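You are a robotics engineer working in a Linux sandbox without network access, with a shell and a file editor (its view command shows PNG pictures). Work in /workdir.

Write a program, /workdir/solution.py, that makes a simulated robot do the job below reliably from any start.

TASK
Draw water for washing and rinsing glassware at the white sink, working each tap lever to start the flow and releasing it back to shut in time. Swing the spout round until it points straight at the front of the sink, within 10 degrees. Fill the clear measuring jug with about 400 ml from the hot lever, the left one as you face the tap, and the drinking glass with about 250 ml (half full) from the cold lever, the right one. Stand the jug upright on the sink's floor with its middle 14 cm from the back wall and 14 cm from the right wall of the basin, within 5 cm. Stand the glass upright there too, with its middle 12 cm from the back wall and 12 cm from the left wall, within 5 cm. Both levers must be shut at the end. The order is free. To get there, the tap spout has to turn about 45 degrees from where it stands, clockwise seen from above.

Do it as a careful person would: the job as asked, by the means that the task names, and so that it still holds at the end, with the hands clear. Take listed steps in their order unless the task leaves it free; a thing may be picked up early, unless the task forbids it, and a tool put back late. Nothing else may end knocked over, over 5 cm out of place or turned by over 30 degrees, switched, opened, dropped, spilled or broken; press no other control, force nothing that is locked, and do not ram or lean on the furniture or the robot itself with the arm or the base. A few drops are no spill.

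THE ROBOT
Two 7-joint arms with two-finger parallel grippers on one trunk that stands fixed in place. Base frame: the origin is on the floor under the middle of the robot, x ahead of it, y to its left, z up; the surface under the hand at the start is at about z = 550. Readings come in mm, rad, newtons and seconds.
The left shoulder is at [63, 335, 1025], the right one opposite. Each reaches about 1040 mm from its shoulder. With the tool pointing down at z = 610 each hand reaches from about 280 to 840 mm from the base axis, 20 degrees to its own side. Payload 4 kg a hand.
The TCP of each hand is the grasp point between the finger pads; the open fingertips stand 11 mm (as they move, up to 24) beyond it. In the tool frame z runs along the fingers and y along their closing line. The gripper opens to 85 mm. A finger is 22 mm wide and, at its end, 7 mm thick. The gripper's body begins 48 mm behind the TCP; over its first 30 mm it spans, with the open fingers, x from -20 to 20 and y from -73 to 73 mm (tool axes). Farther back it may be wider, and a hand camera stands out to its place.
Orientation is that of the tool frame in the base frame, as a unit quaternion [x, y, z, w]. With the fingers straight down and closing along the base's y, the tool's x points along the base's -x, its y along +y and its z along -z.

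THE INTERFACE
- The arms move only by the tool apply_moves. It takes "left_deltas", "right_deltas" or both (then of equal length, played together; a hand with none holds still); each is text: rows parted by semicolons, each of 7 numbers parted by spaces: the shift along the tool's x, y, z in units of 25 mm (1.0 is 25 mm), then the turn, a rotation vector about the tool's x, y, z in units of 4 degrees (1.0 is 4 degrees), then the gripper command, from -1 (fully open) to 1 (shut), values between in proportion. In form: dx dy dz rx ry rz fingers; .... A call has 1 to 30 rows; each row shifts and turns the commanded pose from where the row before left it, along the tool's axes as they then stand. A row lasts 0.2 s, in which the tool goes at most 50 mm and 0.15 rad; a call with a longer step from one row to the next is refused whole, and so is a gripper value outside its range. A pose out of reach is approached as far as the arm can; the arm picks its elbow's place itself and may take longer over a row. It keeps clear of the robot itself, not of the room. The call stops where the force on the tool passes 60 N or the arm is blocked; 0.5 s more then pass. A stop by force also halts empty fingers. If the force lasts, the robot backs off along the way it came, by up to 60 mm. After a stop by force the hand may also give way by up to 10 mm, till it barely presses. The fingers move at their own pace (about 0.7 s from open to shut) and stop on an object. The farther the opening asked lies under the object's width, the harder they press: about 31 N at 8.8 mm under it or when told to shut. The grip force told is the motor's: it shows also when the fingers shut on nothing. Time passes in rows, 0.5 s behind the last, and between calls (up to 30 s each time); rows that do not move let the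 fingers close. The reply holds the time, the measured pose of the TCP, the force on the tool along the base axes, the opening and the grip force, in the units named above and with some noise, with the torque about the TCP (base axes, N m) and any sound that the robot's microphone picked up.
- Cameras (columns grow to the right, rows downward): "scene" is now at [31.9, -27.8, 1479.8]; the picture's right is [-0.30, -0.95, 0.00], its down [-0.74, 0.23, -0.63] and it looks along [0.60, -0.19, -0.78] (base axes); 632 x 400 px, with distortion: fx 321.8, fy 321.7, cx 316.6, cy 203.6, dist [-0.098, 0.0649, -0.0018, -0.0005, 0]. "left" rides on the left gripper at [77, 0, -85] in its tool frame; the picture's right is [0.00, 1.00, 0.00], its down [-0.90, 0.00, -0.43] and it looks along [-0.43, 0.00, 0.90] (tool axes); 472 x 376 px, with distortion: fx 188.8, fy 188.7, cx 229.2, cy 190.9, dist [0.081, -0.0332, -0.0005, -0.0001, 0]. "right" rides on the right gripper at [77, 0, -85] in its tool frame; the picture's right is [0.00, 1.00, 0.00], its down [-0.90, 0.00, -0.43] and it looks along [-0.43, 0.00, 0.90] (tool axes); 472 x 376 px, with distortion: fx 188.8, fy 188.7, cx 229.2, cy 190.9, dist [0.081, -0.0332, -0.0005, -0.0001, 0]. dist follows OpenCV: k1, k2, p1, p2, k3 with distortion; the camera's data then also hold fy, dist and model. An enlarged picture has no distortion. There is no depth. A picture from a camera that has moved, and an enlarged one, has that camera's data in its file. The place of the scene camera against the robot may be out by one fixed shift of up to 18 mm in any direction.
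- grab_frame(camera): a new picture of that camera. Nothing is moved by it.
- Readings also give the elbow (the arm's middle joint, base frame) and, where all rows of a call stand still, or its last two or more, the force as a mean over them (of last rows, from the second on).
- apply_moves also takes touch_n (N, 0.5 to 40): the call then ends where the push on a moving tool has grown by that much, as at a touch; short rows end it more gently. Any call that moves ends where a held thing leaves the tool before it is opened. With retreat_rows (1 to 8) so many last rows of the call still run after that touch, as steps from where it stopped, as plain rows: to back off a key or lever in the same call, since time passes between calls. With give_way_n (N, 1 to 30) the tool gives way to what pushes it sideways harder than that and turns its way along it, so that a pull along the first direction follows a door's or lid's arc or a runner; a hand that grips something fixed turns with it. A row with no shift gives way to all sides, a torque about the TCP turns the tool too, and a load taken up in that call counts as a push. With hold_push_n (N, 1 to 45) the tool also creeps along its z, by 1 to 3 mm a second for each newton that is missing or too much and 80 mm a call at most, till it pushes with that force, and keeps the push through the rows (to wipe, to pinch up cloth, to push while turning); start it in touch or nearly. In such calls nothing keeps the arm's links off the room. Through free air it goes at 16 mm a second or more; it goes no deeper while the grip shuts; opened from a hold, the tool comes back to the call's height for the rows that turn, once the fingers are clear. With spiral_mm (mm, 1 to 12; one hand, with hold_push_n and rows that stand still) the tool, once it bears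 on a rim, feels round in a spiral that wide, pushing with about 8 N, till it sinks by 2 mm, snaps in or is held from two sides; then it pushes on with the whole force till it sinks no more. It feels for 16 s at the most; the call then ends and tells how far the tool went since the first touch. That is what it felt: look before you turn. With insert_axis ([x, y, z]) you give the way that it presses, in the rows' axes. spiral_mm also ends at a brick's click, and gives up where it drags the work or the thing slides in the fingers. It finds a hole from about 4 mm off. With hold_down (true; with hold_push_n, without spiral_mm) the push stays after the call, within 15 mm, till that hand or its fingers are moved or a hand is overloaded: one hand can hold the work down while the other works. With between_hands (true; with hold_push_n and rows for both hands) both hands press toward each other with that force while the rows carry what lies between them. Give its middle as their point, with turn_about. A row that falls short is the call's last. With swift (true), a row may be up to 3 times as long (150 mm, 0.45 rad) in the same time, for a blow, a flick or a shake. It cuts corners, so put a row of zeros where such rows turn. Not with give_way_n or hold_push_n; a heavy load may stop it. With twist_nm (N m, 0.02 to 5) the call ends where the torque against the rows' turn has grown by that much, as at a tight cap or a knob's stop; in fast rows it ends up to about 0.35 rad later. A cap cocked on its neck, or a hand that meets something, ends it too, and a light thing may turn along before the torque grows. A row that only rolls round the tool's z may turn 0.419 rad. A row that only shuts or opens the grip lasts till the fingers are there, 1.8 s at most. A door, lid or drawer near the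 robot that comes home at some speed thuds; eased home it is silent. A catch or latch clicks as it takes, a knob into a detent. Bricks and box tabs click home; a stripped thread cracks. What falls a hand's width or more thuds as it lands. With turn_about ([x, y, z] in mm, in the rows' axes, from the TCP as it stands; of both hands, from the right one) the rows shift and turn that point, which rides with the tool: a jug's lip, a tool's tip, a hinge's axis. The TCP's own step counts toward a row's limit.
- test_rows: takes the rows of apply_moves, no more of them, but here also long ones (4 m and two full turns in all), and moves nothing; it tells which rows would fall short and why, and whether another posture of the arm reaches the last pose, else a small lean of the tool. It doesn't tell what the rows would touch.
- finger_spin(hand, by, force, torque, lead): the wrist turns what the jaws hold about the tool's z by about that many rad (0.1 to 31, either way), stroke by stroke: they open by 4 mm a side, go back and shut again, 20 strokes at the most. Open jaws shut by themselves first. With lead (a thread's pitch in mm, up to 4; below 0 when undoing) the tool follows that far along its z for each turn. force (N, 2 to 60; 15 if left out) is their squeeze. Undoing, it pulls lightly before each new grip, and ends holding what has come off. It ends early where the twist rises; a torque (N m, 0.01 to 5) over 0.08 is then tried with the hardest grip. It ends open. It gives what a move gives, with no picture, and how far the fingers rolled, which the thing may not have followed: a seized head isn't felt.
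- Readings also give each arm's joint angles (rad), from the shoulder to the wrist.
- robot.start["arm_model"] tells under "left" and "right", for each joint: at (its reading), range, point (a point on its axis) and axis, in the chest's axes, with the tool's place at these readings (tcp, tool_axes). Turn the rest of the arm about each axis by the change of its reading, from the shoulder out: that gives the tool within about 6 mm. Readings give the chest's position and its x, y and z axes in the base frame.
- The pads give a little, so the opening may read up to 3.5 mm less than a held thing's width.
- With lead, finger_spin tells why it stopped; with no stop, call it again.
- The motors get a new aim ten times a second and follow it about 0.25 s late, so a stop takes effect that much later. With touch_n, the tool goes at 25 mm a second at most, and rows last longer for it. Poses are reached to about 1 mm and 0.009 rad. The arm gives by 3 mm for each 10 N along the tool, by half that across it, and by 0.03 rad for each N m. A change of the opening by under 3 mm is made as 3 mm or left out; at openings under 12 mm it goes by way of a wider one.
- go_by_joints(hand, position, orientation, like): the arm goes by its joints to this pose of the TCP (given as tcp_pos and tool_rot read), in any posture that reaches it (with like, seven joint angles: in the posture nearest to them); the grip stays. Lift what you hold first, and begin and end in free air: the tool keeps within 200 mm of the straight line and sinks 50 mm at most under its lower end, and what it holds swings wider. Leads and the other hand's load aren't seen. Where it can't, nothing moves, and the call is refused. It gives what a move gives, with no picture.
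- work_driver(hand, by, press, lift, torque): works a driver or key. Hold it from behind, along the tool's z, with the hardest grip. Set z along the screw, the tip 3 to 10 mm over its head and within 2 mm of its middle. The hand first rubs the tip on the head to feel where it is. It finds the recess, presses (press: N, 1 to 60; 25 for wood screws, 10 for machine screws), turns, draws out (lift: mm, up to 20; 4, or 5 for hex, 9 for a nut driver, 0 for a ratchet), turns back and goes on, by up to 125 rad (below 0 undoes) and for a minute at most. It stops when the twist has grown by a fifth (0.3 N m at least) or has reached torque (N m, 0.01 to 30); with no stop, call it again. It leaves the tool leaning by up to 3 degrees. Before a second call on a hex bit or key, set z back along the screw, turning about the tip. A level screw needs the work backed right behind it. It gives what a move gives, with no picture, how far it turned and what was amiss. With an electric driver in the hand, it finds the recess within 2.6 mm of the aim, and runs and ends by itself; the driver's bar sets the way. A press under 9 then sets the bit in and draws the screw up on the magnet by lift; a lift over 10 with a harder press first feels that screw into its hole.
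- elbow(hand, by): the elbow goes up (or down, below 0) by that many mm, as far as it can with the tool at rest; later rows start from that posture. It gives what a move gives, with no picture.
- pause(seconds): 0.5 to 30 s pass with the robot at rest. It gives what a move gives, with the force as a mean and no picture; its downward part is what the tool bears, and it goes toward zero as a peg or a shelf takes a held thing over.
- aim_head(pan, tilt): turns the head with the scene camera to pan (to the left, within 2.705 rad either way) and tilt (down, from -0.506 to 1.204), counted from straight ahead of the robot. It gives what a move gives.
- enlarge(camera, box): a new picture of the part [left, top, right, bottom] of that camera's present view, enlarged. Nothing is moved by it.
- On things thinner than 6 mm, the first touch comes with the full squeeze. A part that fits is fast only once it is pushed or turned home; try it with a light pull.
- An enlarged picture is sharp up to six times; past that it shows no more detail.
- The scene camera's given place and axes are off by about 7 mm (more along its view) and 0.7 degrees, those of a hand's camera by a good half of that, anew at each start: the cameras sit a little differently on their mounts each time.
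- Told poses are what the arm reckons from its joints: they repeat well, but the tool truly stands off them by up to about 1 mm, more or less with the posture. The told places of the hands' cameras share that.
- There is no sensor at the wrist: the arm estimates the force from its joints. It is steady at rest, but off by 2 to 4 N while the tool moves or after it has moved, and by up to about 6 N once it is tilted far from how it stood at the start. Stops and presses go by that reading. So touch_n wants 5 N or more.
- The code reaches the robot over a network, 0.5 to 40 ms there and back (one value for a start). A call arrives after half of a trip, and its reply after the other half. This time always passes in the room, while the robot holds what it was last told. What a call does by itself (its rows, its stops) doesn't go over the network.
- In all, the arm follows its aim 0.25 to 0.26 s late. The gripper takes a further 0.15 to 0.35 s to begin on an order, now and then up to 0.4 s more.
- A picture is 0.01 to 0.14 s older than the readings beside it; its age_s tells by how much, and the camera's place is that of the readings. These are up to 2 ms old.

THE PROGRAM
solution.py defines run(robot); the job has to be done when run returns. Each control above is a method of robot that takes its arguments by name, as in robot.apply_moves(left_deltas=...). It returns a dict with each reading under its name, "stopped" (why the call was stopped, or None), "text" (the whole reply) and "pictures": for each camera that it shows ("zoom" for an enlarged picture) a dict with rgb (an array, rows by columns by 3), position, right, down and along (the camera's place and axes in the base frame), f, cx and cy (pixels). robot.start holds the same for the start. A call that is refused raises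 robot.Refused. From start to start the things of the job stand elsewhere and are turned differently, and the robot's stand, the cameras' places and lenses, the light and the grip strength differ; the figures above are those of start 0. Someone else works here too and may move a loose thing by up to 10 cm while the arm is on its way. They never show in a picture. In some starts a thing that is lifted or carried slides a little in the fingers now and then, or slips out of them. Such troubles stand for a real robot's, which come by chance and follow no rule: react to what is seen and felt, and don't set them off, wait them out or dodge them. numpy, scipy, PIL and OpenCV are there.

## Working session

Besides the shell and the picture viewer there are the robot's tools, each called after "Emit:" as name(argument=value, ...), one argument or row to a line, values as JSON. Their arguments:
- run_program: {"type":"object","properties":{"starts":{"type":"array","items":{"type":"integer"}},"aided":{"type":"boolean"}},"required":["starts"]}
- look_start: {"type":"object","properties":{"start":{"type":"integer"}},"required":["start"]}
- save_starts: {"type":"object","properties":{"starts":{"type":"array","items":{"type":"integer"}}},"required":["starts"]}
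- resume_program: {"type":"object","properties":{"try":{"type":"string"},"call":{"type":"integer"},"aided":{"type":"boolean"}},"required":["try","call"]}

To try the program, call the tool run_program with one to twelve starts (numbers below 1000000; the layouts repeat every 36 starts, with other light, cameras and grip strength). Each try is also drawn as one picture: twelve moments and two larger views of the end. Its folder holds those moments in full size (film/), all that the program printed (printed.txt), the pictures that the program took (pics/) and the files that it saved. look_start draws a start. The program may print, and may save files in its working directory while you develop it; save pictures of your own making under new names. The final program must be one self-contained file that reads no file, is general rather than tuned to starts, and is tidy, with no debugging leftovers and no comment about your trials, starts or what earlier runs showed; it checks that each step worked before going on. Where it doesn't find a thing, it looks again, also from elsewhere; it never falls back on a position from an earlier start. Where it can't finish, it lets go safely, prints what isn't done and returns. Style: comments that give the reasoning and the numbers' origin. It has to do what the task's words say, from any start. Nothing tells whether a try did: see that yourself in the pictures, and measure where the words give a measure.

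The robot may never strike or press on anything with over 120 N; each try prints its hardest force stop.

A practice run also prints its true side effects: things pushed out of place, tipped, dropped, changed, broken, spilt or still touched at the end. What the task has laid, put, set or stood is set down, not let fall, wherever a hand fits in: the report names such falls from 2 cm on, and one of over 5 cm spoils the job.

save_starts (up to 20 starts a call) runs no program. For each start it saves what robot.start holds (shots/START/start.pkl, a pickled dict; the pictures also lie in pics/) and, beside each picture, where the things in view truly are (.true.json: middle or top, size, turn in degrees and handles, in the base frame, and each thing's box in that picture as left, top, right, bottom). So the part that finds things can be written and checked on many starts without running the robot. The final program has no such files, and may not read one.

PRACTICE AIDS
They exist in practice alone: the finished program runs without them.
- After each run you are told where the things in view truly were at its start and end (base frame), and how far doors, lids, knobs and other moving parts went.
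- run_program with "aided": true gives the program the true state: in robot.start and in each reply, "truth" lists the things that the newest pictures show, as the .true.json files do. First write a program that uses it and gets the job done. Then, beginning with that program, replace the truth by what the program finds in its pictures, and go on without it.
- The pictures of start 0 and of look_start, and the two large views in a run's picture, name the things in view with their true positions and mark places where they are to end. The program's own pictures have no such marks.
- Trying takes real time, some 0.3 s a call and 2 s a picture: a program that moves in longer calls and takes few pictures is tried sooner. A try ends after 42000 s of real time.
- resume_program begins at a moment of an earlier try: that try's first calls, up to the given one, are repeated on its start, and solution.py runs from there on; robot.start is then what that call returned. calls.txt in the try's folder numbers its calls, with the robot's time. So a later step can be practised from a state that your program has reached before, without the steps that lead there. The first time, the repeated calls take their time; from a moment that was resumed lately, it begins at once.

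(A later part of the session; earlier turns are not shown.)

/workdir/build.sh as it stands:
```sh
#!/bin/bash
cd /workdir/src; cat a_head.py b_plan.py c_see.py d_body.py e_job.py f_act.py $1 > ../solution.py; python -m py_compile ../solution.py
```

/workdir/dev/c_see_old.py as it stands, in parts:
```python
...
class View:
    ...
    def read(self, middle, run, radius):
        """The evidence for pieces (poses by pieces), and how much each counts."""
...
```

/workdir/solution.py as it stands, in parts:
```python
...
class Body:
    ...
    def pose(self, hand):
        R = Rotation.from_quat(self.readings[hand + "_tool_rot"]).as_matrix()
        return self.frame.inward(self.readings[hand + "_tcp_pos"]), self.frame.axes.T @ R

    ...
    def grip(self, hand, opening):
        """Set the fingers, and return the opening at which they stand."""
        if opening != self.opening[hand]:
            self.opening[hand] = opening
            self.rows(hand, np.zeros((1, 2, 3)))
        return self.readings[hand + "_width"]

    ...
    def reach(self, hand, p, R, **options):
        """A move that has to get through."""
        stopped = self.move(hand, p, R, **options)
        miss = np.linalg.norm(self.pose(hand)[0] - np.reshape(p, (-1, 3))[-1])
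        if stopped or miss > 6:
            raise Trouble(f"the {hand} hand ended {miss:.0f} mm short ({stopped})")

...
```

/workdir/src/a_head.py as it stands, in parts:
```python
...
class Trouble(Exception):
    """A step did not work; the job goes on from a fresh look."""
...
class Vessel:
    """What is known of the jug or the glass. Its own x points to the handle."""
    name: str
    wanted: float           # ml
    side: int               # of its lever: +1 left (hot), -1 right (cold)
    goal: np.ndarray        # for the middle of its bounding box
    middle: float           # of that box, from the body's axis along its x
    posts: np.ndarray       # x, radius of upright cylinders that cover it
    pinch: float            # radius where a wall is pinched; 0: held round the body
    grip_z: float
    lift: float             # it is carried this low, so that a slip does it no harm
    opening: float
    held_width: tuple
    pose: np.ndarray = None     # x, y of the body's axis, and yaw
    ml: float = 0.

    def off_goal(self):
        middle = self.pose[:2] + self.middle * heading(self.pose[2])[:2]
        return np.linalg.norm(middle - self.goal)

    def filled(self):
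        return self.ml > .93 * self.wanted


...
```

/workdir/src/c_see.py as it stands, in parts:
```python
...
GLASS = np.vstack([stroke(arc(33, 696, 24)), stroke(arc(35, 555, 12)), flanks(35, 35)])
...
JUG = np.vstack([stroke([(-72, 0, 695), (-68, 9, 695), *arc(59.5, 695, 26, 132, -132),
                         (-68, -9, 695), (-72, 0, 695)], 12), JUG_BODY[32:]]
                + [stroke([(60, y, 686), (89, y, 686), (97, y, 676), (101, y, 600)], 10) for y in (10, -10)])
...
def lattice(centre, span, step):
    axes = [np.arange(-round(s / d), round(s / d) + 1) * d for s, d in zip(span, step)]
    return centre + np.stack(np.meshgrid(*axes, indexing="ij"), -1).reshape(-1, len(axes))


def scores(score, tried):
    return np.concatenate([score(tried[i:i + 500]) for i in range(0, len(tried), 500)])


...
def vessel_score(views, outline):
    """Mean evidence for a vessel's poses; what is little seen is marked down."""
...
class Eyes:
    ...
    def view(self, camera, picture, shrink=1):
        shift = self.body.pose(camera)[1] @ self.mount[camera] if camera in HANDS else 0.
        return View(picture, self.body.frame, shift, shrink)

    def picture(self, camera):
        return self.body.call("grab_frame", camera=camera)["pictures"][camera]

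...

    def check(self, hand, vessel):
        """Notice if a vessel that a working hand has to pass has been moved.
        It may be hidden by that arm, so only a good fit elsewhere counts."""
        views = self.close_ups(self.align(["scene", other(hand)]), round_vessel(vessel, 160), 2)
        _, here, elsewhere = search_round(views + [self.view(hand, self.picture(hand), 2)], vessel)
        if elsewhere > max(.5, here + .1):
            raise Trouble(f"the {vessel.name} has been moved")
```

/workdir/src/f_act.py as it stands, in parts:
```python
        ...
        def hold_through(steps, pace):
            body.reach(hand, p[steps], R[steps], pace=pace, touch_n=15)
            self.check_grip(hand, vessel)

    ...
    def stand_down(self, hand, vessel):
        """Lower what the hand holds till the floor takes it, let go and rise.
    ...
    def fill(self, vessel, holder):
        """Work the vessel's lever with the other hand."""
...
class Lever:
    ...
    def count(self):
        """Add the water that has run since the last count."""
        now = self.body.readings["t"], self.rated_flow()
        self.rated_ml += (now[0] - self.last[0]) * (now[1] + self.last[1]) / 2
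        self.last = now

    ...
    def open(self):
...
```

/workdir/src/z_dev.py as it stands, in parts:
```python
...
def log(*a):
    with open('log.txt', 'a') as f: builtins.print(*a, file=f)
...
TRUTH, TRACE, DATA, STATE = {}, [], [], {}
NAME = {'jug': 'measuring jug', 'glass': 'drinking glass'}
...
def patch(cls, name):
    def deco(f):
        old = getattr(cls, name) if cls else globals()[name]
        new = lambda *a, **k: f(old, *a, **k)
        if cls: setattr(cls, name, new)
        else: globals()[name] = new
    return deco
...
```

```bash
cd /workdir && cat src/f_act.py src/z_dev.py
```

```text
    # -- the steps

    def swing_spout(self):
        body = self.body
        ways = [way for hand in HANDS for way in self.plan_spout(hand)[:1]]
        if not ways:
            raise Trouble("no hand can swing the spout")
        way = max(ways, key=lambda way: way.merit)
        hand = way.hand
        self.travel(way)
        try:
            body.reach(hand, way.p[1:3], way.R[1:3], pace=5, touch_n=15)
            if abs(body.grip(hand, 0) - 2 * PIPE) > 6:
                raise Trouble("the fingers missed the spout")
            body.grip(hand, 2 * PIPE + 5)
            self.spout = None
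            body.reach(hand, way.p[3:-2], way.R[3:-2], pace=10)
            self.spout = 0.
        finally:
            self.back_off(hand, 70, 80)

    def carry(self, plan):
        """Fetch a vessel, fill it if the plan goes by the spout, and stand it down."""
        body, vessel, way = self.body, plan.vessel, plan.way
        hand, R = way.hand, way.R
        neighbour = next(v for v in self.vessels if v is not vessel)
        self.travel(way)
        planned = vessel.pose
        self.eyes.check(hand, neighbour)
        self.eyes.look_closely(hand, vessel)
        # The small correction fades out over the first steps of the carry.
        fade = np.clip((9 - np.arange(len(way.p))) / 6, 0, 1)
        p = way.p + fade[:, None] * [*(vessel.pose - planned)[:2], 0]

        def hold_through(steps, pace):
            body.reach(hand, p[steps], R[steps], pace=pace, touch_n=15)
            self.check_grip(hand, vessel)

        try:
            body.reach(hand, p[1:3], R[1:3], pace=5, touch_n=8)
            body.grip(hand, 0)
            self.check_grip(hand, vessel)
            hold_through(3, 5)
            if plan.station:
                hold_through(slice(4, plan.station + 1), 12)
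                self.fill(vessel, hand)
                self.eyes.check(hand, neighbour)
            hold_through(slice(max(4, plan.station + 1), -3), 12)
        finally:
            self.stand_down(hand, vessel)

    def check_grip(self, hand, vessel):
        width = self.body.readings[hand + "_width"]
        if not vessel.held_width[0] <= width <= vessel.held_width[1]:
            raise Trouble(f"the fingers stand at {width:.0f} mm, so they don't hold the {vessel.name}")

    def stand_down(self, hand, vessel):
        """Lower what the hand holds till the floor takes it, let go and rise.
        Fingers that are shut on nothing may be inside the vessel, so they stay shut."""
        body = self.body
        p, R = body.pose(hand)
        width = body.readings[hand + "_width"]
        if body.opening[hand] == 0 and width > 1.5:
            body.move(hand, [*p[:2], vessel.grip_z - 3], R, pace=2, touch_n=8)
            body.grip(hand, min(vessel.opening, width + 34))
        body.move(hand, [*p[:2], vessel.grip_z + HOVER], R, pace=10)

    def fill(self, vessel, holder):
        """Work the vessel's lever with the other hand."""
        body, hand = self.body, other(holder)
        ways = self.plan_lever(hand, vessel.side)
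        if not ways:
            raise Trouble(f"the {hand} hand can't get at the lever")
        way = ways[0]
        self.travel(way)
        try:
            body.reach(hand, way.p[1:3], way.R[1:3], pace=5, touch_n=15)
            lever = Lever(body, hand)
            self.check_grip(holder, vessel)
            try:
                self.draw(vessel, holder, lever)
            finally:
                if not lever.shut():
                    self.left_open.append(vessel.side)
                vessel.ml += lever.drawn()
        finally:
            self.back_off(hand, 40, 70)
            self.withdraw(hand)
        print(f"The {vessel.name} holds about {vessel.ml:.0f} ml.")

    def draw(self, vessel, holder, lever):
        """Let the water run till it is time to shut it off.

        The arm's force reading jumps by up to 2 N whenever anything moves, but
        it is steady at rest. So it is the rise of the load while the water runs
        that is weighed, over three readings at a time, which gives the flow.
        """
        lever.open()
        loads, shares = [], []
        while True:
            left = (vessel.wanted - vessel.ml - lever.drawn()) / lever.flow() - SHUTTING_TIME
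            if left < .5:
                return
            loads.append(self.body.load(holder))
            lever.count()
            if len(loads) > 3:
                seconds, gain = np.subtract(loads[-1], loads[-4])
                shares.append(gain / seconds / lever.rated_flow())
                if shares[-1] < .4:
                    raise Trouble(f"the {vessel.name} is not getting heavier in the hand")
            if len(shares) > 4:
                # The readings drift by up to 7 %, so that much of a difference is split.
                share = np.clip(np.median(shares), .7, 1.4)
                lever.share = share - np.clip((share - 1) / 2, -.07, .07)

    # -- the whole job

    def next_step(self):
        """Do the next thing that is wanting; False if there is none."""
        if abs(self.spout) > SPOUT_CLOSE_ENOUGH:
            self.swing_spout()
            return True
        for vessel in self.vessels:
            if vessel.filled():
                continue
            plan = self.plan_fill(vessel)
            if not plan:
                # Either the other vessel is in the way, or this one stands
                # where only a steep grasp, which would block the stream, fits.
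                order = [vessel, *(v for v in self.vessels if v is not vessel)]
                if self.plan_fill(vessel, ignore_other=True):
                    order.reverse()
                plan = self.plan_shift(order[0], True) or self.plan_shift(order[1], True)
            if not plan:
                raise Trouble(f"found no way to bring the {vessel.name} under the spout")
            self.carry(plan)
            return True
        for vessel in self.vessels:
            if vessel.off_goal() > PLACE_CLOSE_ENOUGH:
                plan = self.plan_shift(vessel, False)
                if not plan:
                    raise Trouble(f"found no way to bring the {vessel.name} to its place")
                self.carry(plan)
                return True
        return False

    def settle(self):
        """Find the sink, and bring the hands to lookouts from which they see it."""
        self.eyes.find_sink()
        self.eyes.place_sink()
        for hand, side in zip(HANDS, (1, -1)):
            eye = self.body.frame.inward([300, 300 * side, 1300])
            self.lookout[hand] = self.plan_look(hand, eye, 650 * Z, 30)
            self.withdraw(hand)
        if not self.eyes.place_sink():
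            raise Trouble("the hands' cameras don't see the sink")

    def take_stock(self):
        """Look at everything from the lookouts, or failing that from nearer."""
        for hand in HANDS:
            self.withdraw(hand)
        try:
            self.spout = self.eyes.survey(self.vessels)
        except NotSeen as trouble:
            print(f"Looking again from nearer: {trouble}.")
            for hand, side in zip(HANDS, (1, -1)):
                self.travel(self.plan_look(hand, np.array([-130, 190 * side, 1180]), 650 * Z, 40))
            self.spout = self.eyes.survey(self.vessels)
            for hand in HANDS:
                self.withdraw(hand)

    def undone(self):
        wanting = [f"the {'hot' if side > 0 else 'cold'} lever may not be shut" for side in self.left_open]
        if self.spout is None or abs(self.spout) > 10:
            wanting.append("the spout is not known to point at the front")
        for vessel in self.vessels:
            if not vessel.filled():
                wanting.append(f"the {vessel.name} has {vessel.ml:.0f} of {vessel.wanted:.0f} ml")
            if vessel.pose is None or vessel.off_goal() > 50:
                wanting.append(f"the {vessel.name} is not known to stand in its place")
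        return wanting

    def run(self):
        """Look, do one step, and look again. Every step lets go of what it holds
        and shuts the tap whatever happens, so the job can stop after any."""
        settled = False
        for steps_left in range(MOST_STEPS, -1, -1):
            try:
                if not settled:
                    self.settle()
                    settled = True
                self.take_stock()
                if not steps_left or not self.next_step():
                    break
            except Trouble as trouble:
                print(f"Trouble: {trouble}.")
        wanting = self.undone()
        print("Not done: " + "; ".join(wanting) + "." if wanting else "Done.")


class Lever:
    """A shut lever that a hand takes hold of, and the water that it lets out."""

    def __init__(self, body, hand):
        self.body, self.hand = body, hand
        body.grip(hand, 0)
        if not self.held():
            raise Trouble("the fingers missed the lever")
        body.rows(hand, np.zeros((3, 2, 3)), give_way_n=5)    # centres the hand on the rod
        self.shut_pose = body.pose(hand)
        self.lag = 0.           # by how much the hand, being springy, stays behind its aim
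        self.share = 1.         # the weighed flow over the rated one
        self.rated_ml = 0.
        self.last = body.readings["t"], 0.

    def held(self):
        return 9 < self.body.readings[self.hand + "_width"] < 18    # the rod is 13 mm thick

    def angle(self):
        a, b = self.shut_pose[0] - AXLE, self.body.pose(self.hand)[0] - AXLE
        return np.degrees(np.arctan2(a[0], a[2]) - np.arctan2(b[0], b[2]))

    def rated_flow(self):
        """In ml/s, as weighed at this tap: nothing for the first 3 degrees, then
        in proportion. The rod lags the hand by half of what the hand lags."""
        return .85 * max(0, self.angle() - self.lag / 2 - 3)

    def flow(self):
        return self.share * self.rated_flow()

    def drawn(self):
        return self.share * self.rated_ml

    def count(self):
        """Add the water that has run since the last count."""
        now = self.body.readings["t"], self.rated_flow()
        self.rated_ml += (now[0] - self.last[0]) * (now[1] + self.last[1]) / 2
        self.last = now

    def aim_at(self, angle):
        steps = np.linspace(self.angle(), angle, 4)[1:]
        self.body.move(self.hand, *tipped(*self.shut_pose, steps), pace=25)

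    def open(self):
        for _ in range(3):
            aim = min(LEVER_OPEN + self.lag, LEVER_MOST)
            self.aim_at(aim)
            self.lag = max(0, aim - self.angle())
            self.count()
            if self.held() and self.rated_flow() > 10:
                return
        raise Trouble("the lever doesn't open")

    def shut(self):
        """Press it back against its stop; tell whether it got there."""
        for push in (3, 5, 8):
            self.aim_at(-self.lag - push)
            self.count()
            if self.angle() < .5:
                return self.held()
        return False


def run(robot):
    Job(robot).run()


# ---- development logging (not part of the final program)
import pickle, builtins, time
def log(*a):
    with open('log.txt', 'a') as f: builtins.print(*a, file=f)
def print(*a):
    log('>>', *a)
    if not str(a[0]).startswith('The '): builtins.print(*a)
TRUTH, TRACE, DATA, STATE = {}, [], [], {}
NAME = {'jug': 'measuring jug', 'glass': 'drinking glass'}
def true_pose(body, v):
    t = TRUTH[NAME[v.name]]; y = t['yaw'] - body.frame.yaw
    return np.r_[body.frame.inward(t['centre'])[:2] - v.middle * heading(y)[:2], y]
def patch(cls, name):
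    def deco(f):
        old = getattr(cls, name) if cls else globals()[name]
        new = lambda *a, **k: f(old, *a, **k)
        if cls: setattr(cls, name, new)
        else: globals()[name] = new
    return deco
@patch(Body, 'call')
def _(old, body, control, **kw):
    r = old(body, control, **kw)
    for t in r.get('truth') or []: TRUTH[t['name']] = t
    if control in ('apply_moves', 'go_by_joints', 'pause'):
        TRACE.append((control, kw, {k: v for k, v in r.items() if k != 'pictures'}))
        if r['stopped'] and 'as much as was asked' not in r['stopped']: log('  STOP t%.0f' % r['t'], r['stopped'][:200])
        snd = {k: v for k, v in r.items() if 'sound' in k or 'hear' in k}
        if snd: log('  SOUND t%.0f' % r['t'], snd)
        if STATE.get('held') and TRUTH:
            h, v = STATE['held']; t = TRUTH[NAME[v.name]]; p, R = body.pose(h)
            if body.opening[h] == 0:
                rel = np.r_[(body.frame.inward(t['centre']) - p) @ R, t['tilt']]
                last = STATE.get('rel')
                if last is not None and (np.linalg.norm((rel - last)[:3]) > 3.5 or abs(rel[3] - last[3]) > 2.5):
                    log('  SLIDE t%.0f' % r['t'], v.name, control, 'rel', (rel - last).round(1), 'foot', t['foot_top_z'], 'tilt', t['tilt'], 'w', r[h + '_width'])
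                    STATE['rel'] = rel
                if last is None: STATE['rel'] = rel
    return r
@patch(Eyes, 'place_sink')
def _(old, eyes):
    r = old(eyes); f = eyes.body.frame
    if TRUTH:
        t = TRUTH['utility sink inside']; log('sink', len(eyes.sightings), (np.r_[f.origin[:2], f.yaw] - [*t['top'][:2], t['yaw'] + 90]).round(1))
    return r
@patch(None, 'seeming_sink')
def _(old, *a):
    r = old(*a); STATE.setdefault('al', []).append(round(float(r[1]), 1)); return r
@patch(None, 'find_vessel')
def _(old, *a):
    r = old(*a); STATE.setdefault('fv', []).append('%.2f/%.2f' % r[1:]); return r
@patch(None, 'find_spout')
def _(old, *a):
    r = old(*a); STATE['sp'] = r; return r
@patch(None, 'search_round')
def _(old, views, v):
    r = old(views, v); e = (r[0] - true_pose(STATE['job'].body, v))[:2].round() if TRUTH else ''
    log('  round', v.name, len(views), '%.2f/%.2f' % r[1:], e); return r
@patch(Eyes, 'survey')
def _(old, eyes, vs):
    STATE.update(al=[], fv=[], sp=(0, 0))
    try: return old(eyes, vs)
    finally:
        e = ''
        if TRUTH:
            e = ['%s' % np.r_[(v.pose - true_pose(eyes.body, v))[:2], wrap(v.pose[2] - true_pose(eyes.body, v)[2]) * (v.pinch > 0)].round() for v in vs if v.pose is not None]
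            e = 'err ' + ' '.join(e) + ' %.1f' % (STATE['sp'][0] - TRUTH['tap spout']['now'])
        log('survey t%.0f' % eyes.body.readings['t'], *[v.pose.round() for v in vs if v.pose is not None], 'spout %.1f %.2f' % STATE['sp'], *STATE['al'], *STATE['fv'], e)
@patch(Job, 'carry')
def _(old, job, plan):
    STATE.update(held=(plan.way.hand, plan.vessel), rel=None)
    log('carry', plan.vessel.name, plan.way.hand, 'fill' if plan.station else 'shift', 'cost %.1f' % -plan.way.merit)
    try: return old(job, plan)
    finally: STATE['held'] = None
@patch(Job, 'draw')
def _(old, job, v, h, lever):
    n = len(TRACE)
    try: return old(job, v, h, lever)
    finally:
        w = [-r[h + '_mean force'][2] / .00981 for c, k, r in TRACE[n:] if c == 'pause']
        t = TRUTH.get(NAME[v.name], {})
        log('  draw angle %.1f lag %.1f share %.2f' % (lever.angle(), lever.lag, lever.share), t.get('foot_top_z'), t.get('tilt'), ' '.join('%.0f' % x for x in np.diff(w)))
@patch(Job, 'run')
def _(old, job):
    STATE['job'] = job; t0 = time.time()
    try:
        old(job)
        al = job.eyes.align(['scene', *HANDS]); shots = {}
        for v in job.vessels:
            if v.pose is not None:
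                pics = [(job.eyes.enlarged(c, w, round_vessel(v, 75)), c, s) for c, (s, w, _) in al.items()]
                shots[v.name] = (v.pose, v.ml, [(p, *(lambda x: (x.eye, x.axes))(job.eyes.view(c, p).correct(s))) for p, c, s in pics])
        pickle.dump(shots, open('end.pkl', 'wb'))
    finally:
        log('end t%.0f real %.0f' % (job.body.readings['t'], time.time() - t0))
        pickle.dump((job.body.robot.start, TRACE), open('trace.pkl', 'wb'))
```

```bash
cd /workdir && ls -t dev | head -20; ls runs | tail -20; cat dev/sum.sh; f=$(ls -t dev/*.py | head -1); echo $f; cat $f; cat dev/lev.py
```

```text
p12.py
tr.py
sum.sh
lev.py
p11.py
p10.py
p9.py
p8.py
p7.py
p6.py
p5.py
p4.py
p3.py
c_see_old.py
ba2.py
ba.py
v1.py
p2.py
p1.py
level.py
013_start123
013_start124
013_start130
013_start132
014_start200
014_start201
014_start202
014_start203
015_start204
015_start205
015_start206
015_start207
015_start208
015_start209
015_start210
015_start211
015_start212
015_start213
015_start214
015_start215
#!/bin/bash
for d in $@; do echo "== $d $(grep -h '^carry' $d/log.txt | awk '{printf "%s-%s-%s ",$2,$4,$6}') $(grep '^end' $d/log.txt)"; grep -hE 'SLIDE|STOP|SOUND|Trouble|again|Not done' $d/log.txt | cut -c1-200; done
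dev/p12.py
import sys; sys.path.insert(0,'/workdir/dev')
from p1 import *
last=None
for run,k,st,d in list(surveys('runs/010*'))+list(surveys('runs/009*')):
    if d['kind']!='held': continue
    O,yaw=sinkof(d['truth']); F=Frame(O[0],O[1],yaw)
    if run!=last:
        last=run; m={h:mount_error(st['pictures'][h],F,F.inward(st[h+'_tcp_pos']),F.axes.T@Rot.from_quat(st[h+'_tool_rot']).as_matrix())[0] for h in HANDS}
    h=d['hand']; R=F.axes.T@Rot.from_quat(d['readings'][h+'_tool_rot']).as_matrix(); ves=[v for v in make_vessels() if v.name==d['name']][0]
    T=true_pose(F,yaw,d['truth'],ves); out=JUG if ves.pinch else GLASS; o=''
    t=d['truth']['measuring jug' if ves.pinch else 'drinking glass']; lift=t['centre'][2]-(622.5 if ves.pinch else 624)
    for sh,out in((1,out[out[:,2]>690]),(2,out[out[:,2]>690]),(2,out[out[:,5]==0])):
        v=View(d['pics'][h],F,R@m[h],sh); sc=vessel_score([v],out)
        G=lattice(np.r_[T,lift],[3,3,0,24],[1.5,1.5,1,1]); s=scores(sc,G); dz=G[:,3]-lift; b=s.argmax()
        o+=' | dz %.0f %.2f rival %.2f'%(dz[b],s[b],s[np.abs(dz-dz[b])>7].max())
    print(run[5:],d['name'],d['tag'],'tilt',t['tilt'],'tool %.0f'%np.degrees(np.arcsin(-R[2,0])),o,flush=True)
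import sys; sys.path.insert(0,'/workdir/dev')
from p1 import *
from lib import samp
a=np.radians(np.arange(0,360,6)); ring=np.c_[np.cos(a),np.sin(a),0*a]
def ml(name,h):
    if name=='glass': return 250+(h-76)*3.25
    return np.interp(h,[2,60,71,98,124],[0,400,500,750,1000])
rows=[]
for run in sorted(sum([glob.glob(p) for p in sys.argv[1:]],[])):
    try: S=pickle.load(open(run+'/end.pkl','rb'))
    except FileNotFoundError: print(run,'no end'); continue
    o=run[5:]; row=[]
    for name,(pose,est,pics) in S.items():
        vs=[]; jug=name=='jug'
        for p,eye,axes in pics:
            v=View(p,Frame(),0,2); v.eye,v.axes=eye,axes
            rgb=cv2.GaussianBlur(cv2.resize(p['rgb'].astype(np.float32),None,fx=.5,fy=.5,interpolation=cv2.INTER_AREA),(0,0),1); v.blue=np.log((rgb[...,2]+rgb[...,1]+10)/(2*rgb[...,0]+10)); v.rgb=p['rgb']; vs.append(v)
        pose,_=best_fit(vessel_score(vs,JUG if jug else GLASS),pose,[3,3,0],[1,1,1]); c=pose[:2]
        def sc(G):
            C=np.c_[c+G[:,:2],550+G[:,2]][:,None]; r=G[:,3,None,None]
            return sum(np.clip(samp(v.blue,v.pixels(C+(r-2)*ring))-samp(v.blue,v.pixels(C+(r+2)*ring)),-.08,.08).mean(1) for v in vs)
        g,q=best_fit(sc,np.array([0,0,70,50 if jug else 32.]),[0,0,64,2],[1,1,2,1])
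        o+=' | %s level %.0f r %.0f (%.2f) = %.0f ml, reckoned %.0f'%(name,g[2],g[3],q,ml(name,g[2]),est)
        for v in vs:
            im=v.rgb[...,::-1].astype(float); lo,hi=np.percentile(im,[1,99.5]); im=np.clip((im-lo)*255/(hi-lo+1),0,255).astype(np.uint8).copy()
            for p in (v.pixels(np.r_[c,550+g[2]]+g[3]*ring[::3])+.5)*2: cv2.circle(im,tuple(p.astype(int)),2,(0,0,255),-1)
            h,w=im.shape[:2]; row.append(cv2.resize(im[:,(w-h)//2:(w+h)//2],(220,220),interpolation=cv2.INTER_AREA))
    print(o); row+=[np.zeros((220,220,3),np.uint8)]*(6-len(row)); rows.append(np.hstack(row))
cv2.imwrite('/tmp/m.png',np.vstack(rows))
```

```bash
cd /workdir && grep -h "draw angle" runs/014*/log.txt runs/015*/log.txt | cut -c1-230; python dev/lev.py 'runs/014*' 'runs/015*'
```

```text
  draw angle 20.4 lag 2.0 share 1.13 [563.0, 712.0] 0 15 11 17 17 13 18 17 15 14 15 17 15 16
  draw angle 20.6 lag 1.6 share 0.97 [574.0, 720.0] 0 10 11 13 13 14 14 15 14 15 15 18 14 14 14 16 14 12 9 13 12 14 14 14 14 14 13
  draw angle 20.9 lag 2.0 share 1.04 [567.0, 715.0] 0 13 9 15 16 14 27 27 12 -7 16 16 14 14 16
  draw angle 20.8 lag 1.9 share 1.05 [575.0, 721.0] 0 2 9 13 11 14 13 17 43 14 12 14 13 14 14 16 17 17 15 16 13 16 20 18 16
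  draw angle 21.2 lag 1.7 share 0.97 [567.0, 715.0] 0 12 29 19 14 -2 8 13 13 14 14 16 13 14 15 16
  draw angle 18.8 lag 3.8 share 1.03 [573.0, 719.0] 0 5 12 13 11 11 11 10 14 13 12 9 12 13 12 11 13 12 12 11 10 9 12 13 14 12 13 11 12 13 10 13
  draw angle 20.2 lag 2.5 share 1.06 [567.0, 716.0] 0 13 13 12 17 14 14 9 13 14 13 15 14 15 15 15
  draw angle 21.4 lag 1.5 share 0.99 [573.0, 718.0] 0 5 15 15 14 7 15 13 17 14 17 17 14 18 15 16 7 13 14 12 19 14 12 15 14
  draw angle 20.8 lag 1.6 share 1.03 [567.0, 716.0] 0 12 10 12 16 17 14 13 16 16 14 17 15 13 16
  draw angle 20.9 lag 1.4 share 1.02 [573.0, 720.0] 1 11 13 13 19 14 15 18 15 16 13 13 15 13 14 17 13 17 13 15 16 19 14 18 16
  draw angle 20.3 lag 2.4 share 1.04 [567.0, 715.0] 0 10 12 13 11 14 15 15 15 16 15 14 15 16 17 14
  draw angle 20.9 lag 1.6 share 1.01 [572.0, 720.0] 1 13 18 17 14 12 14 18 18 19 18 16 13 14 16 15 13 15 17 18 15 13 17 15 14
  draw angle 20.9 lag 1.6 share 0.99 [567.0, 716.0] 0 15 12 15 16 14 13 16 14 14 15 15 13 14 13
  draw angle 20.2 lag 2.4 share 0.98 [573.0, 721.0] 1 2 12 8 15 15 14 13 10 16 10 12 10 13 13 13 13 13 16 13 14 15 13 11 14 16 12 13
  draw angle 19.4 lag 2.7 share 1.00 [567.0, 715.0] 0 13 25 17 13 3 -1
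  draw angle 19.9 lag 2.4 share 1.01 [567.0, 716.0] 0 14 13 13 15 13 11 15
  draw angle 20.3 lag 2.5 share 1.01 [572.0, 719.0] 1 0 10 13 14 14 12 11 11 16 17 14 14 11 16 14 14 14 15 17 14 14 11 12 15 11 15 12
  draw angle 20.3 lag 2.1 share 1.03 [566.0, 714.0] 0 18 10 14 12 15 13 15 16 13 16 15 16 13 14 15
  draw angle 20.4 lag 2.3 share 1.02 [573.0, 719.0] 0 10 14 16 10 13 15 15 16 13 15 14 12 12 14 14 15 16 15 14 13 15 14 13 15 13 15
  draw angle 20.1 lag 3.2 share 0.98 [567.0, 716.0] 0 13 9 11 13 13 11 13 11 14 13 12 13 13 11 14 12 13
  draw angle 20.9 lag 2.1 share 1.01 [573.0, 719.0] 1 10 17 13 12 13 20 15 15 14 14 14 9 10 14 13 14 14 13 16 15 13 15 15 13 15
  draw angle 20.2 lag 2.6 share 1.02 [552.0, 701.0] 1 11 9 12 14 16 15 13 11 11 15 15 16 15 15 13
  draw angle 20.1 lag 3.0 share 1.02 [570.0, 722.0] 2 5 10 13 17 9 9 12 14 14 13 15 16 15 17 14 11 13 13 14 14 16 15 15 13 10 15 14
  draw angle 19.8 lag 2.7 share 0.99 [568.0, 716.0] 1 14 12 11 14 11 15 13 13 13 16 13 12 12 10 12 13
  draw angle 21.0 lag 1.9 share 1.01 [574.0, 721.0] 0 0 17 15 14 17 19 15 8 15 14 17 11 15 12 17 16 20 11 18 17 13 16 12 18
  draw angle 20.2 lag 2.1 share 0.99 [567.0, 715.0] 0 12 12 11 11 13 15 17 14 14 14 15 11 14 14 12
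  draw angle 20.7 lag 1.7 share 1.03 [573.0, 720.0] 1 11 12 14 15 14 13 14 16 15 18 93 22 16 15 15 17 13 16 17 15 13 16 15 15
  draw angle 20.7 lag 2.2 share 0.98 [564.0, 713.0] 1 11 7 13 12 16 11 14 16 16 14 13 12 12 13 16
  draw angle 21.2 lag 1.8 share 1.00 [573.0, 720.0] 0 6 10 16 10 13 14 16 16 16 15 10 13 16 17 13 15 16 17 16 14 16 12 15 15
  draw angle 20.9 lag 1.8 share 1.04 [567.0, 716.0] 0 15 9 12 15 18 17 14 16 14 16 15 17 15 17
  draw angle 20.9 lag 2.1 share 1.04 [574.0, 720.0] 0 8 19 19 14 14 9 15 13 12 15 14 17 14 15 15 16 17 16 16 17 15 16 14 17
  draw angle 20.1 lag 2.9 share 1.03 [566.0, 714.0] 0 10 9 17 6 12 15 15 15 14 14 14 14 15 14 15 15
  draw angle 21.0 lag 1.5 share 0.99 [574.0, 721.0] 1 -2 15 6 16 11 14 18 16 18 18 15 13 16 17 15 15 14 13 12 12 16 15 16 14
014_start200 | glass level 68 r 34 (0.15) = 223 ml, reckoned 249 | jug level 59 r 52 (0.14) = 393 ml, reckoned 405
014_start201 | glass level 72 r 34 (0.16) = 236 ml, reckoned 248 | jug level 58 r 52 (0.14) = 386 ml, reckoned 402
014_start202 | glass level 74 r 35 (0.14) = 244 ml, reckoned 247 | jug level 56 r 52 (0.13) = 369 ml, reckoned 404
014_start203 | glass level 74 r 34 (0.15) = 243 ml, reckoned 255 | jug level 55 r 52 (0.14) = 367 ml, reckoned 396
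015_start204 | glass level 73 r 34 (0.17) = 239 ml, reckoned 251 | jug level 58 r 52 (0.12) = 390 ml, reckoned 405
015_start205 | glass level 76 r 34 (0.16) = 251 ml, reckoned 259 | jug level 60 r 52 (0.14) = 397 ml, reckoned 406
015_start206 | glass level 72 r 34 (0.15) = 235 ml, reckoned 245 | jug level 57 r 52 (0.13) = 381 ml, reckoned 403
015_start207 | glass level 70 r 34 (0.15) = 232 ml, reckoned 244 | jug level 59 r 52 (0.14) = 391 ml, reckoned 402
015_start208 | glass level 73 r 35 (0.16) = 240 ml, reckoned 251 | jug level 60 r 51 (0.15) = 400 ml, reckoned 399
015_start209 | glass level 75 r 34 (0.15) = 246 ml, reckoned 251 | jug level 59 r 51 (0.14) = 393 ml, reckoned 395
015_start210 | glass level 70 r 35 (0.15) = 232 ml, reckoned 245 | jug level 60 r 52 (0.14) = 397 ml, reckoned 400
015_start211 | glass level 73 r 34 (0.15) = 239 ml, reckoned 246 | jug level 56 r 52 (0.12) = 374 ml, reckoned 396
015_start212 | glass level 70 r 34 (0.15) = 230 ml, reckoned 244 | jug level 56 r 52 (0.14) = 371 ml, reckoned 396
015_start213 | glass level 77 r 34 (0.15) = 253 ml, reckoned 249 | jug level 56 r 52 (0.14) = 369 ml, reckoned 395
015_start214 | glass level 74 r 34 (0.15) = 242 ml, reckoned 253 | jug level 60 r 51 (0.13) = 397 ml, reckoned 403
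015_start215 | glass level 78 r 34 (0.16) = 256 ml, reckoned 257 | jug level 62 r 50 (0.13) = 418 ml, reckoned 399
```

```bash
cd /workdir && python - <<'EOF'
import re
def sub(path, a, b):
    s=open(path).read(); assert s.count(a)==1,(path,a,s.count(a)); open(path,'w').write(s.replace(a,b))

sub('src/a_head.py', """    pose: np.ndarray = None     # x, y of the body's axis, and yaw
""", """    pose: np.ndarray = None     # x, y of the body's axis, and yaw
    grasp: tuple = None         # the pose of the hand that took it up from there
""")

sub('src/c_see.py', """    def check(self, hand, vessel):
""", '''    def slide(self, hand, vessel):
        """How far a held vessel has sunk in the fingers, which neither their
        opening nor the force shows. It is told by its rim and its foot."""
        (taken_at, taken_axes), (p, R) = vessel.grasp, self.body.pose(hand)
        T = R @ taken_axes.T
        x, y, z = p + T @ ([*vessel.pose[:2], taken_at[2]] - taken_at)
        yaw, lift = vessel.pose[2] + np.degrees(np.arctan2(T[1, 0], T[0, 0])), z - taken_at[2]
        outline = JUG if vessel.pinch else GLASS
        score = vessel_score([self.view(hand, self.picture(hand), 2)], outline[outline[:, 5] == 0])
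        tried = lattice([x, y, yaw, lift / 2], [3, 3, 0, lift / 2 + 6], [1.5, 1.5, 1, 1])
        return lift - tried[scores(score, tried).argmax(), 3]

    def check(self, hand, vessel):
''')

sub('src/f_act.py', """        def hold_through(steps, pace):
            body.reach(hand, p[steps], R[steps], pace=pace, touch_n=15)
            self.check_grip(hand, vessel)

        try:
            body.reach(hand, p[1:3], R[1:3], pace=5, touch_n=8)
            body.grip(hand, 0)
            self.check_grip(hand, vessel)
            hold_through(3, 5)
            if plan.station:
                hold_through(slice(4, plan.station + 1), 12)
                self.fill(vessel, hand)
                self.eyes.check(hand, neighbour)
            hold_through(slice(max(4, plan.station + 1), -3), 12)
        finally:
            self.stand_down(hand, vessel)

    def check_grip(self, hand, vessel):
        width = self.body.readings[hand + "_width"]
        if not vessel.held_width[0] <= width <= vessel.held_width[1]:
            raise Trouble(f"the fingers stand at {width:.0f} mm, so they don't hold the {vessel.name}")
""", '''        try:
            body.reach(hand, p[1:3], R[1:3], pace=5, touch_n=8)
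            body.grip(hand, 0)
            vessel.grasp = body.pose(hand)
            self.check_grip(hand, vessel)
            body.reach(hand, p[3], R[3], pace=5, touch_n=15)
            # It goes on by two steps at a time, so that a vessel that has slid
            # down to the floor is not dragged far.
            for k in range(4, len(p) - 3, 2):
                self.check_hang(hand, vessel)
                body.reach(hand, p[k:k + 2], R[k:k + 2], pace=12, touch_n=15)
                if k + 1 == plan.station:
                    self.fill(vessel, hand)
                    self.eyes.check(hand, neighbour)
        finally:
            self.stand_down(hand, vessel)

    def check_grip(self, hand, vessel):
        width = self.body.readings[hand + "_width"]
        if not vessel.held_width[0] <= width <= vessel.held_width[1]:
            raise Trouble(f"the fingers stand at {width:.0f} mm, so they don't hold the {vessel.name}")

    def check_hang(self, hand, vessel):
        """A vessel that has slid by half of its lift is stood down and taken anew."""
        self.check_grip(hand, vessel)
        slide = self.eyes.slide(hand, vessel)
        if slide > vessel.lift / 2:
            raise Trouble(f"the {vessel.name} has slid {slide:.0f} mm in the fingers")
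''')
sub('src/f_act.py', """            self.check_grip(holder, vessel)
            try:""", """            self.check_hang(holder, vessel)
            try:""")
sub('src/f_act.py', "over three readings at a time", "over four readings at a time")
sub('src/f_act.py', """            if len(loads) > 3:
                seconds, gain = np.subtract(loads[-1], loads[-4])""", """            if len(loads) > 4:
                seconds, gain = np.subtract(loads[-1], loads[-5])""")
sub('src/f_act.py', "shares[-1] < .4:", "shares[-1] < .35:")
sub('src/f_act.py', "return .85 * max", "return .82 * max")
sub('src/f_act.py', "if len(shares) > 4:", "if len(shares) > 3:")

sub('src/z_dev.py', "@patch(Eyes, 'survey')", '''@patch(Eyes, 'slide')
def _(old, eyes, hand, v):
    r = old(eyes, hand, v); o = '%.0f' % r
    if TRUTH:
        t = TRUTH[NAME[v.name]]; lift = eyes.body.pose(hand)[0][2] - v.grasp[0][2]
        o += '/%.0f' % (lift - (t['centre'][2] - (622.5 if v.pinch else 624)))
    STATE.setdefault('sl', []).append(o); return r
@patch(Eyes, 'survey')''')
sub('src/z_dev.py', "    finally: STATE['held'] = None", "    finally:\n        STATE['held'] = None; log('  hang', *STATE.pop('sl', []))")
EOF
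./build.sh z_dev.py; grep -n "def carry" -A32 solution.py
```

```text
1107:    def carry(self, plan):
1108-        """Fetch a vessel, fill it if the plan goes by the spout, and stand it down."""
1109-        body, vessel, way = self.body, plan.vessel, plan.way
1110-        hand, R = way.hand, way.R
1111-        neighbour = next(v for v in self.vessels if v is not vessel)
1112-        self.travel(way)
1113-        planned = vessel.pose
1114-        self.eyes.check(hand, neighbour)
1115-        self.eyes.look_closely(hand, vessel)
1116-        # The small correction fades out over the first steps of the carry.
1117-        fade = np.clip((9 - np.arange(len(way.p))) / 6, 0, 1)
1118-        p = way.p + fade[:, None] * [*(vessel.pose - planned)[:2], 0]
1119-
1120-        try:
1121-            body.reach(hand, p[1:3], R[1:3], pace=5, touch_n=8)
1122-            body.grip(hand, 0)
1123-            vessel.grasp = body.pose(hand)
1124-            self.check_grip(hand, vessel)
1125-            body.reach(hand, p[3], R[3], pace=5, touch_n=15)
1126-            # It goes on by two steps at a time, so that a vessel that has slid
1127-            # down to the floor is not dragged far.
1128-            for k in range(4, len(p) - 3, 2):
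1129-                self.check_hang(hand, vessel)
1130-                body.reach(hand, p[k:k + 2], R[k:k + 2], pace=12, touch_n=15)
1131-                if k + 1 == plan.station:
1132-                    self.fill(vessel, hand)
1133-                    self.eyes.check(hand, neighbour)
1134-        finally:
1135-            self.stand_down(hand, vessel)
1136-
1137-    def check_grip(self, hand, vessel):
1138-        width = self.body.readings[hand + "_width"]
1139-        if not vessel.held_width[0] <= width <= vessel.held_width[1]:
```

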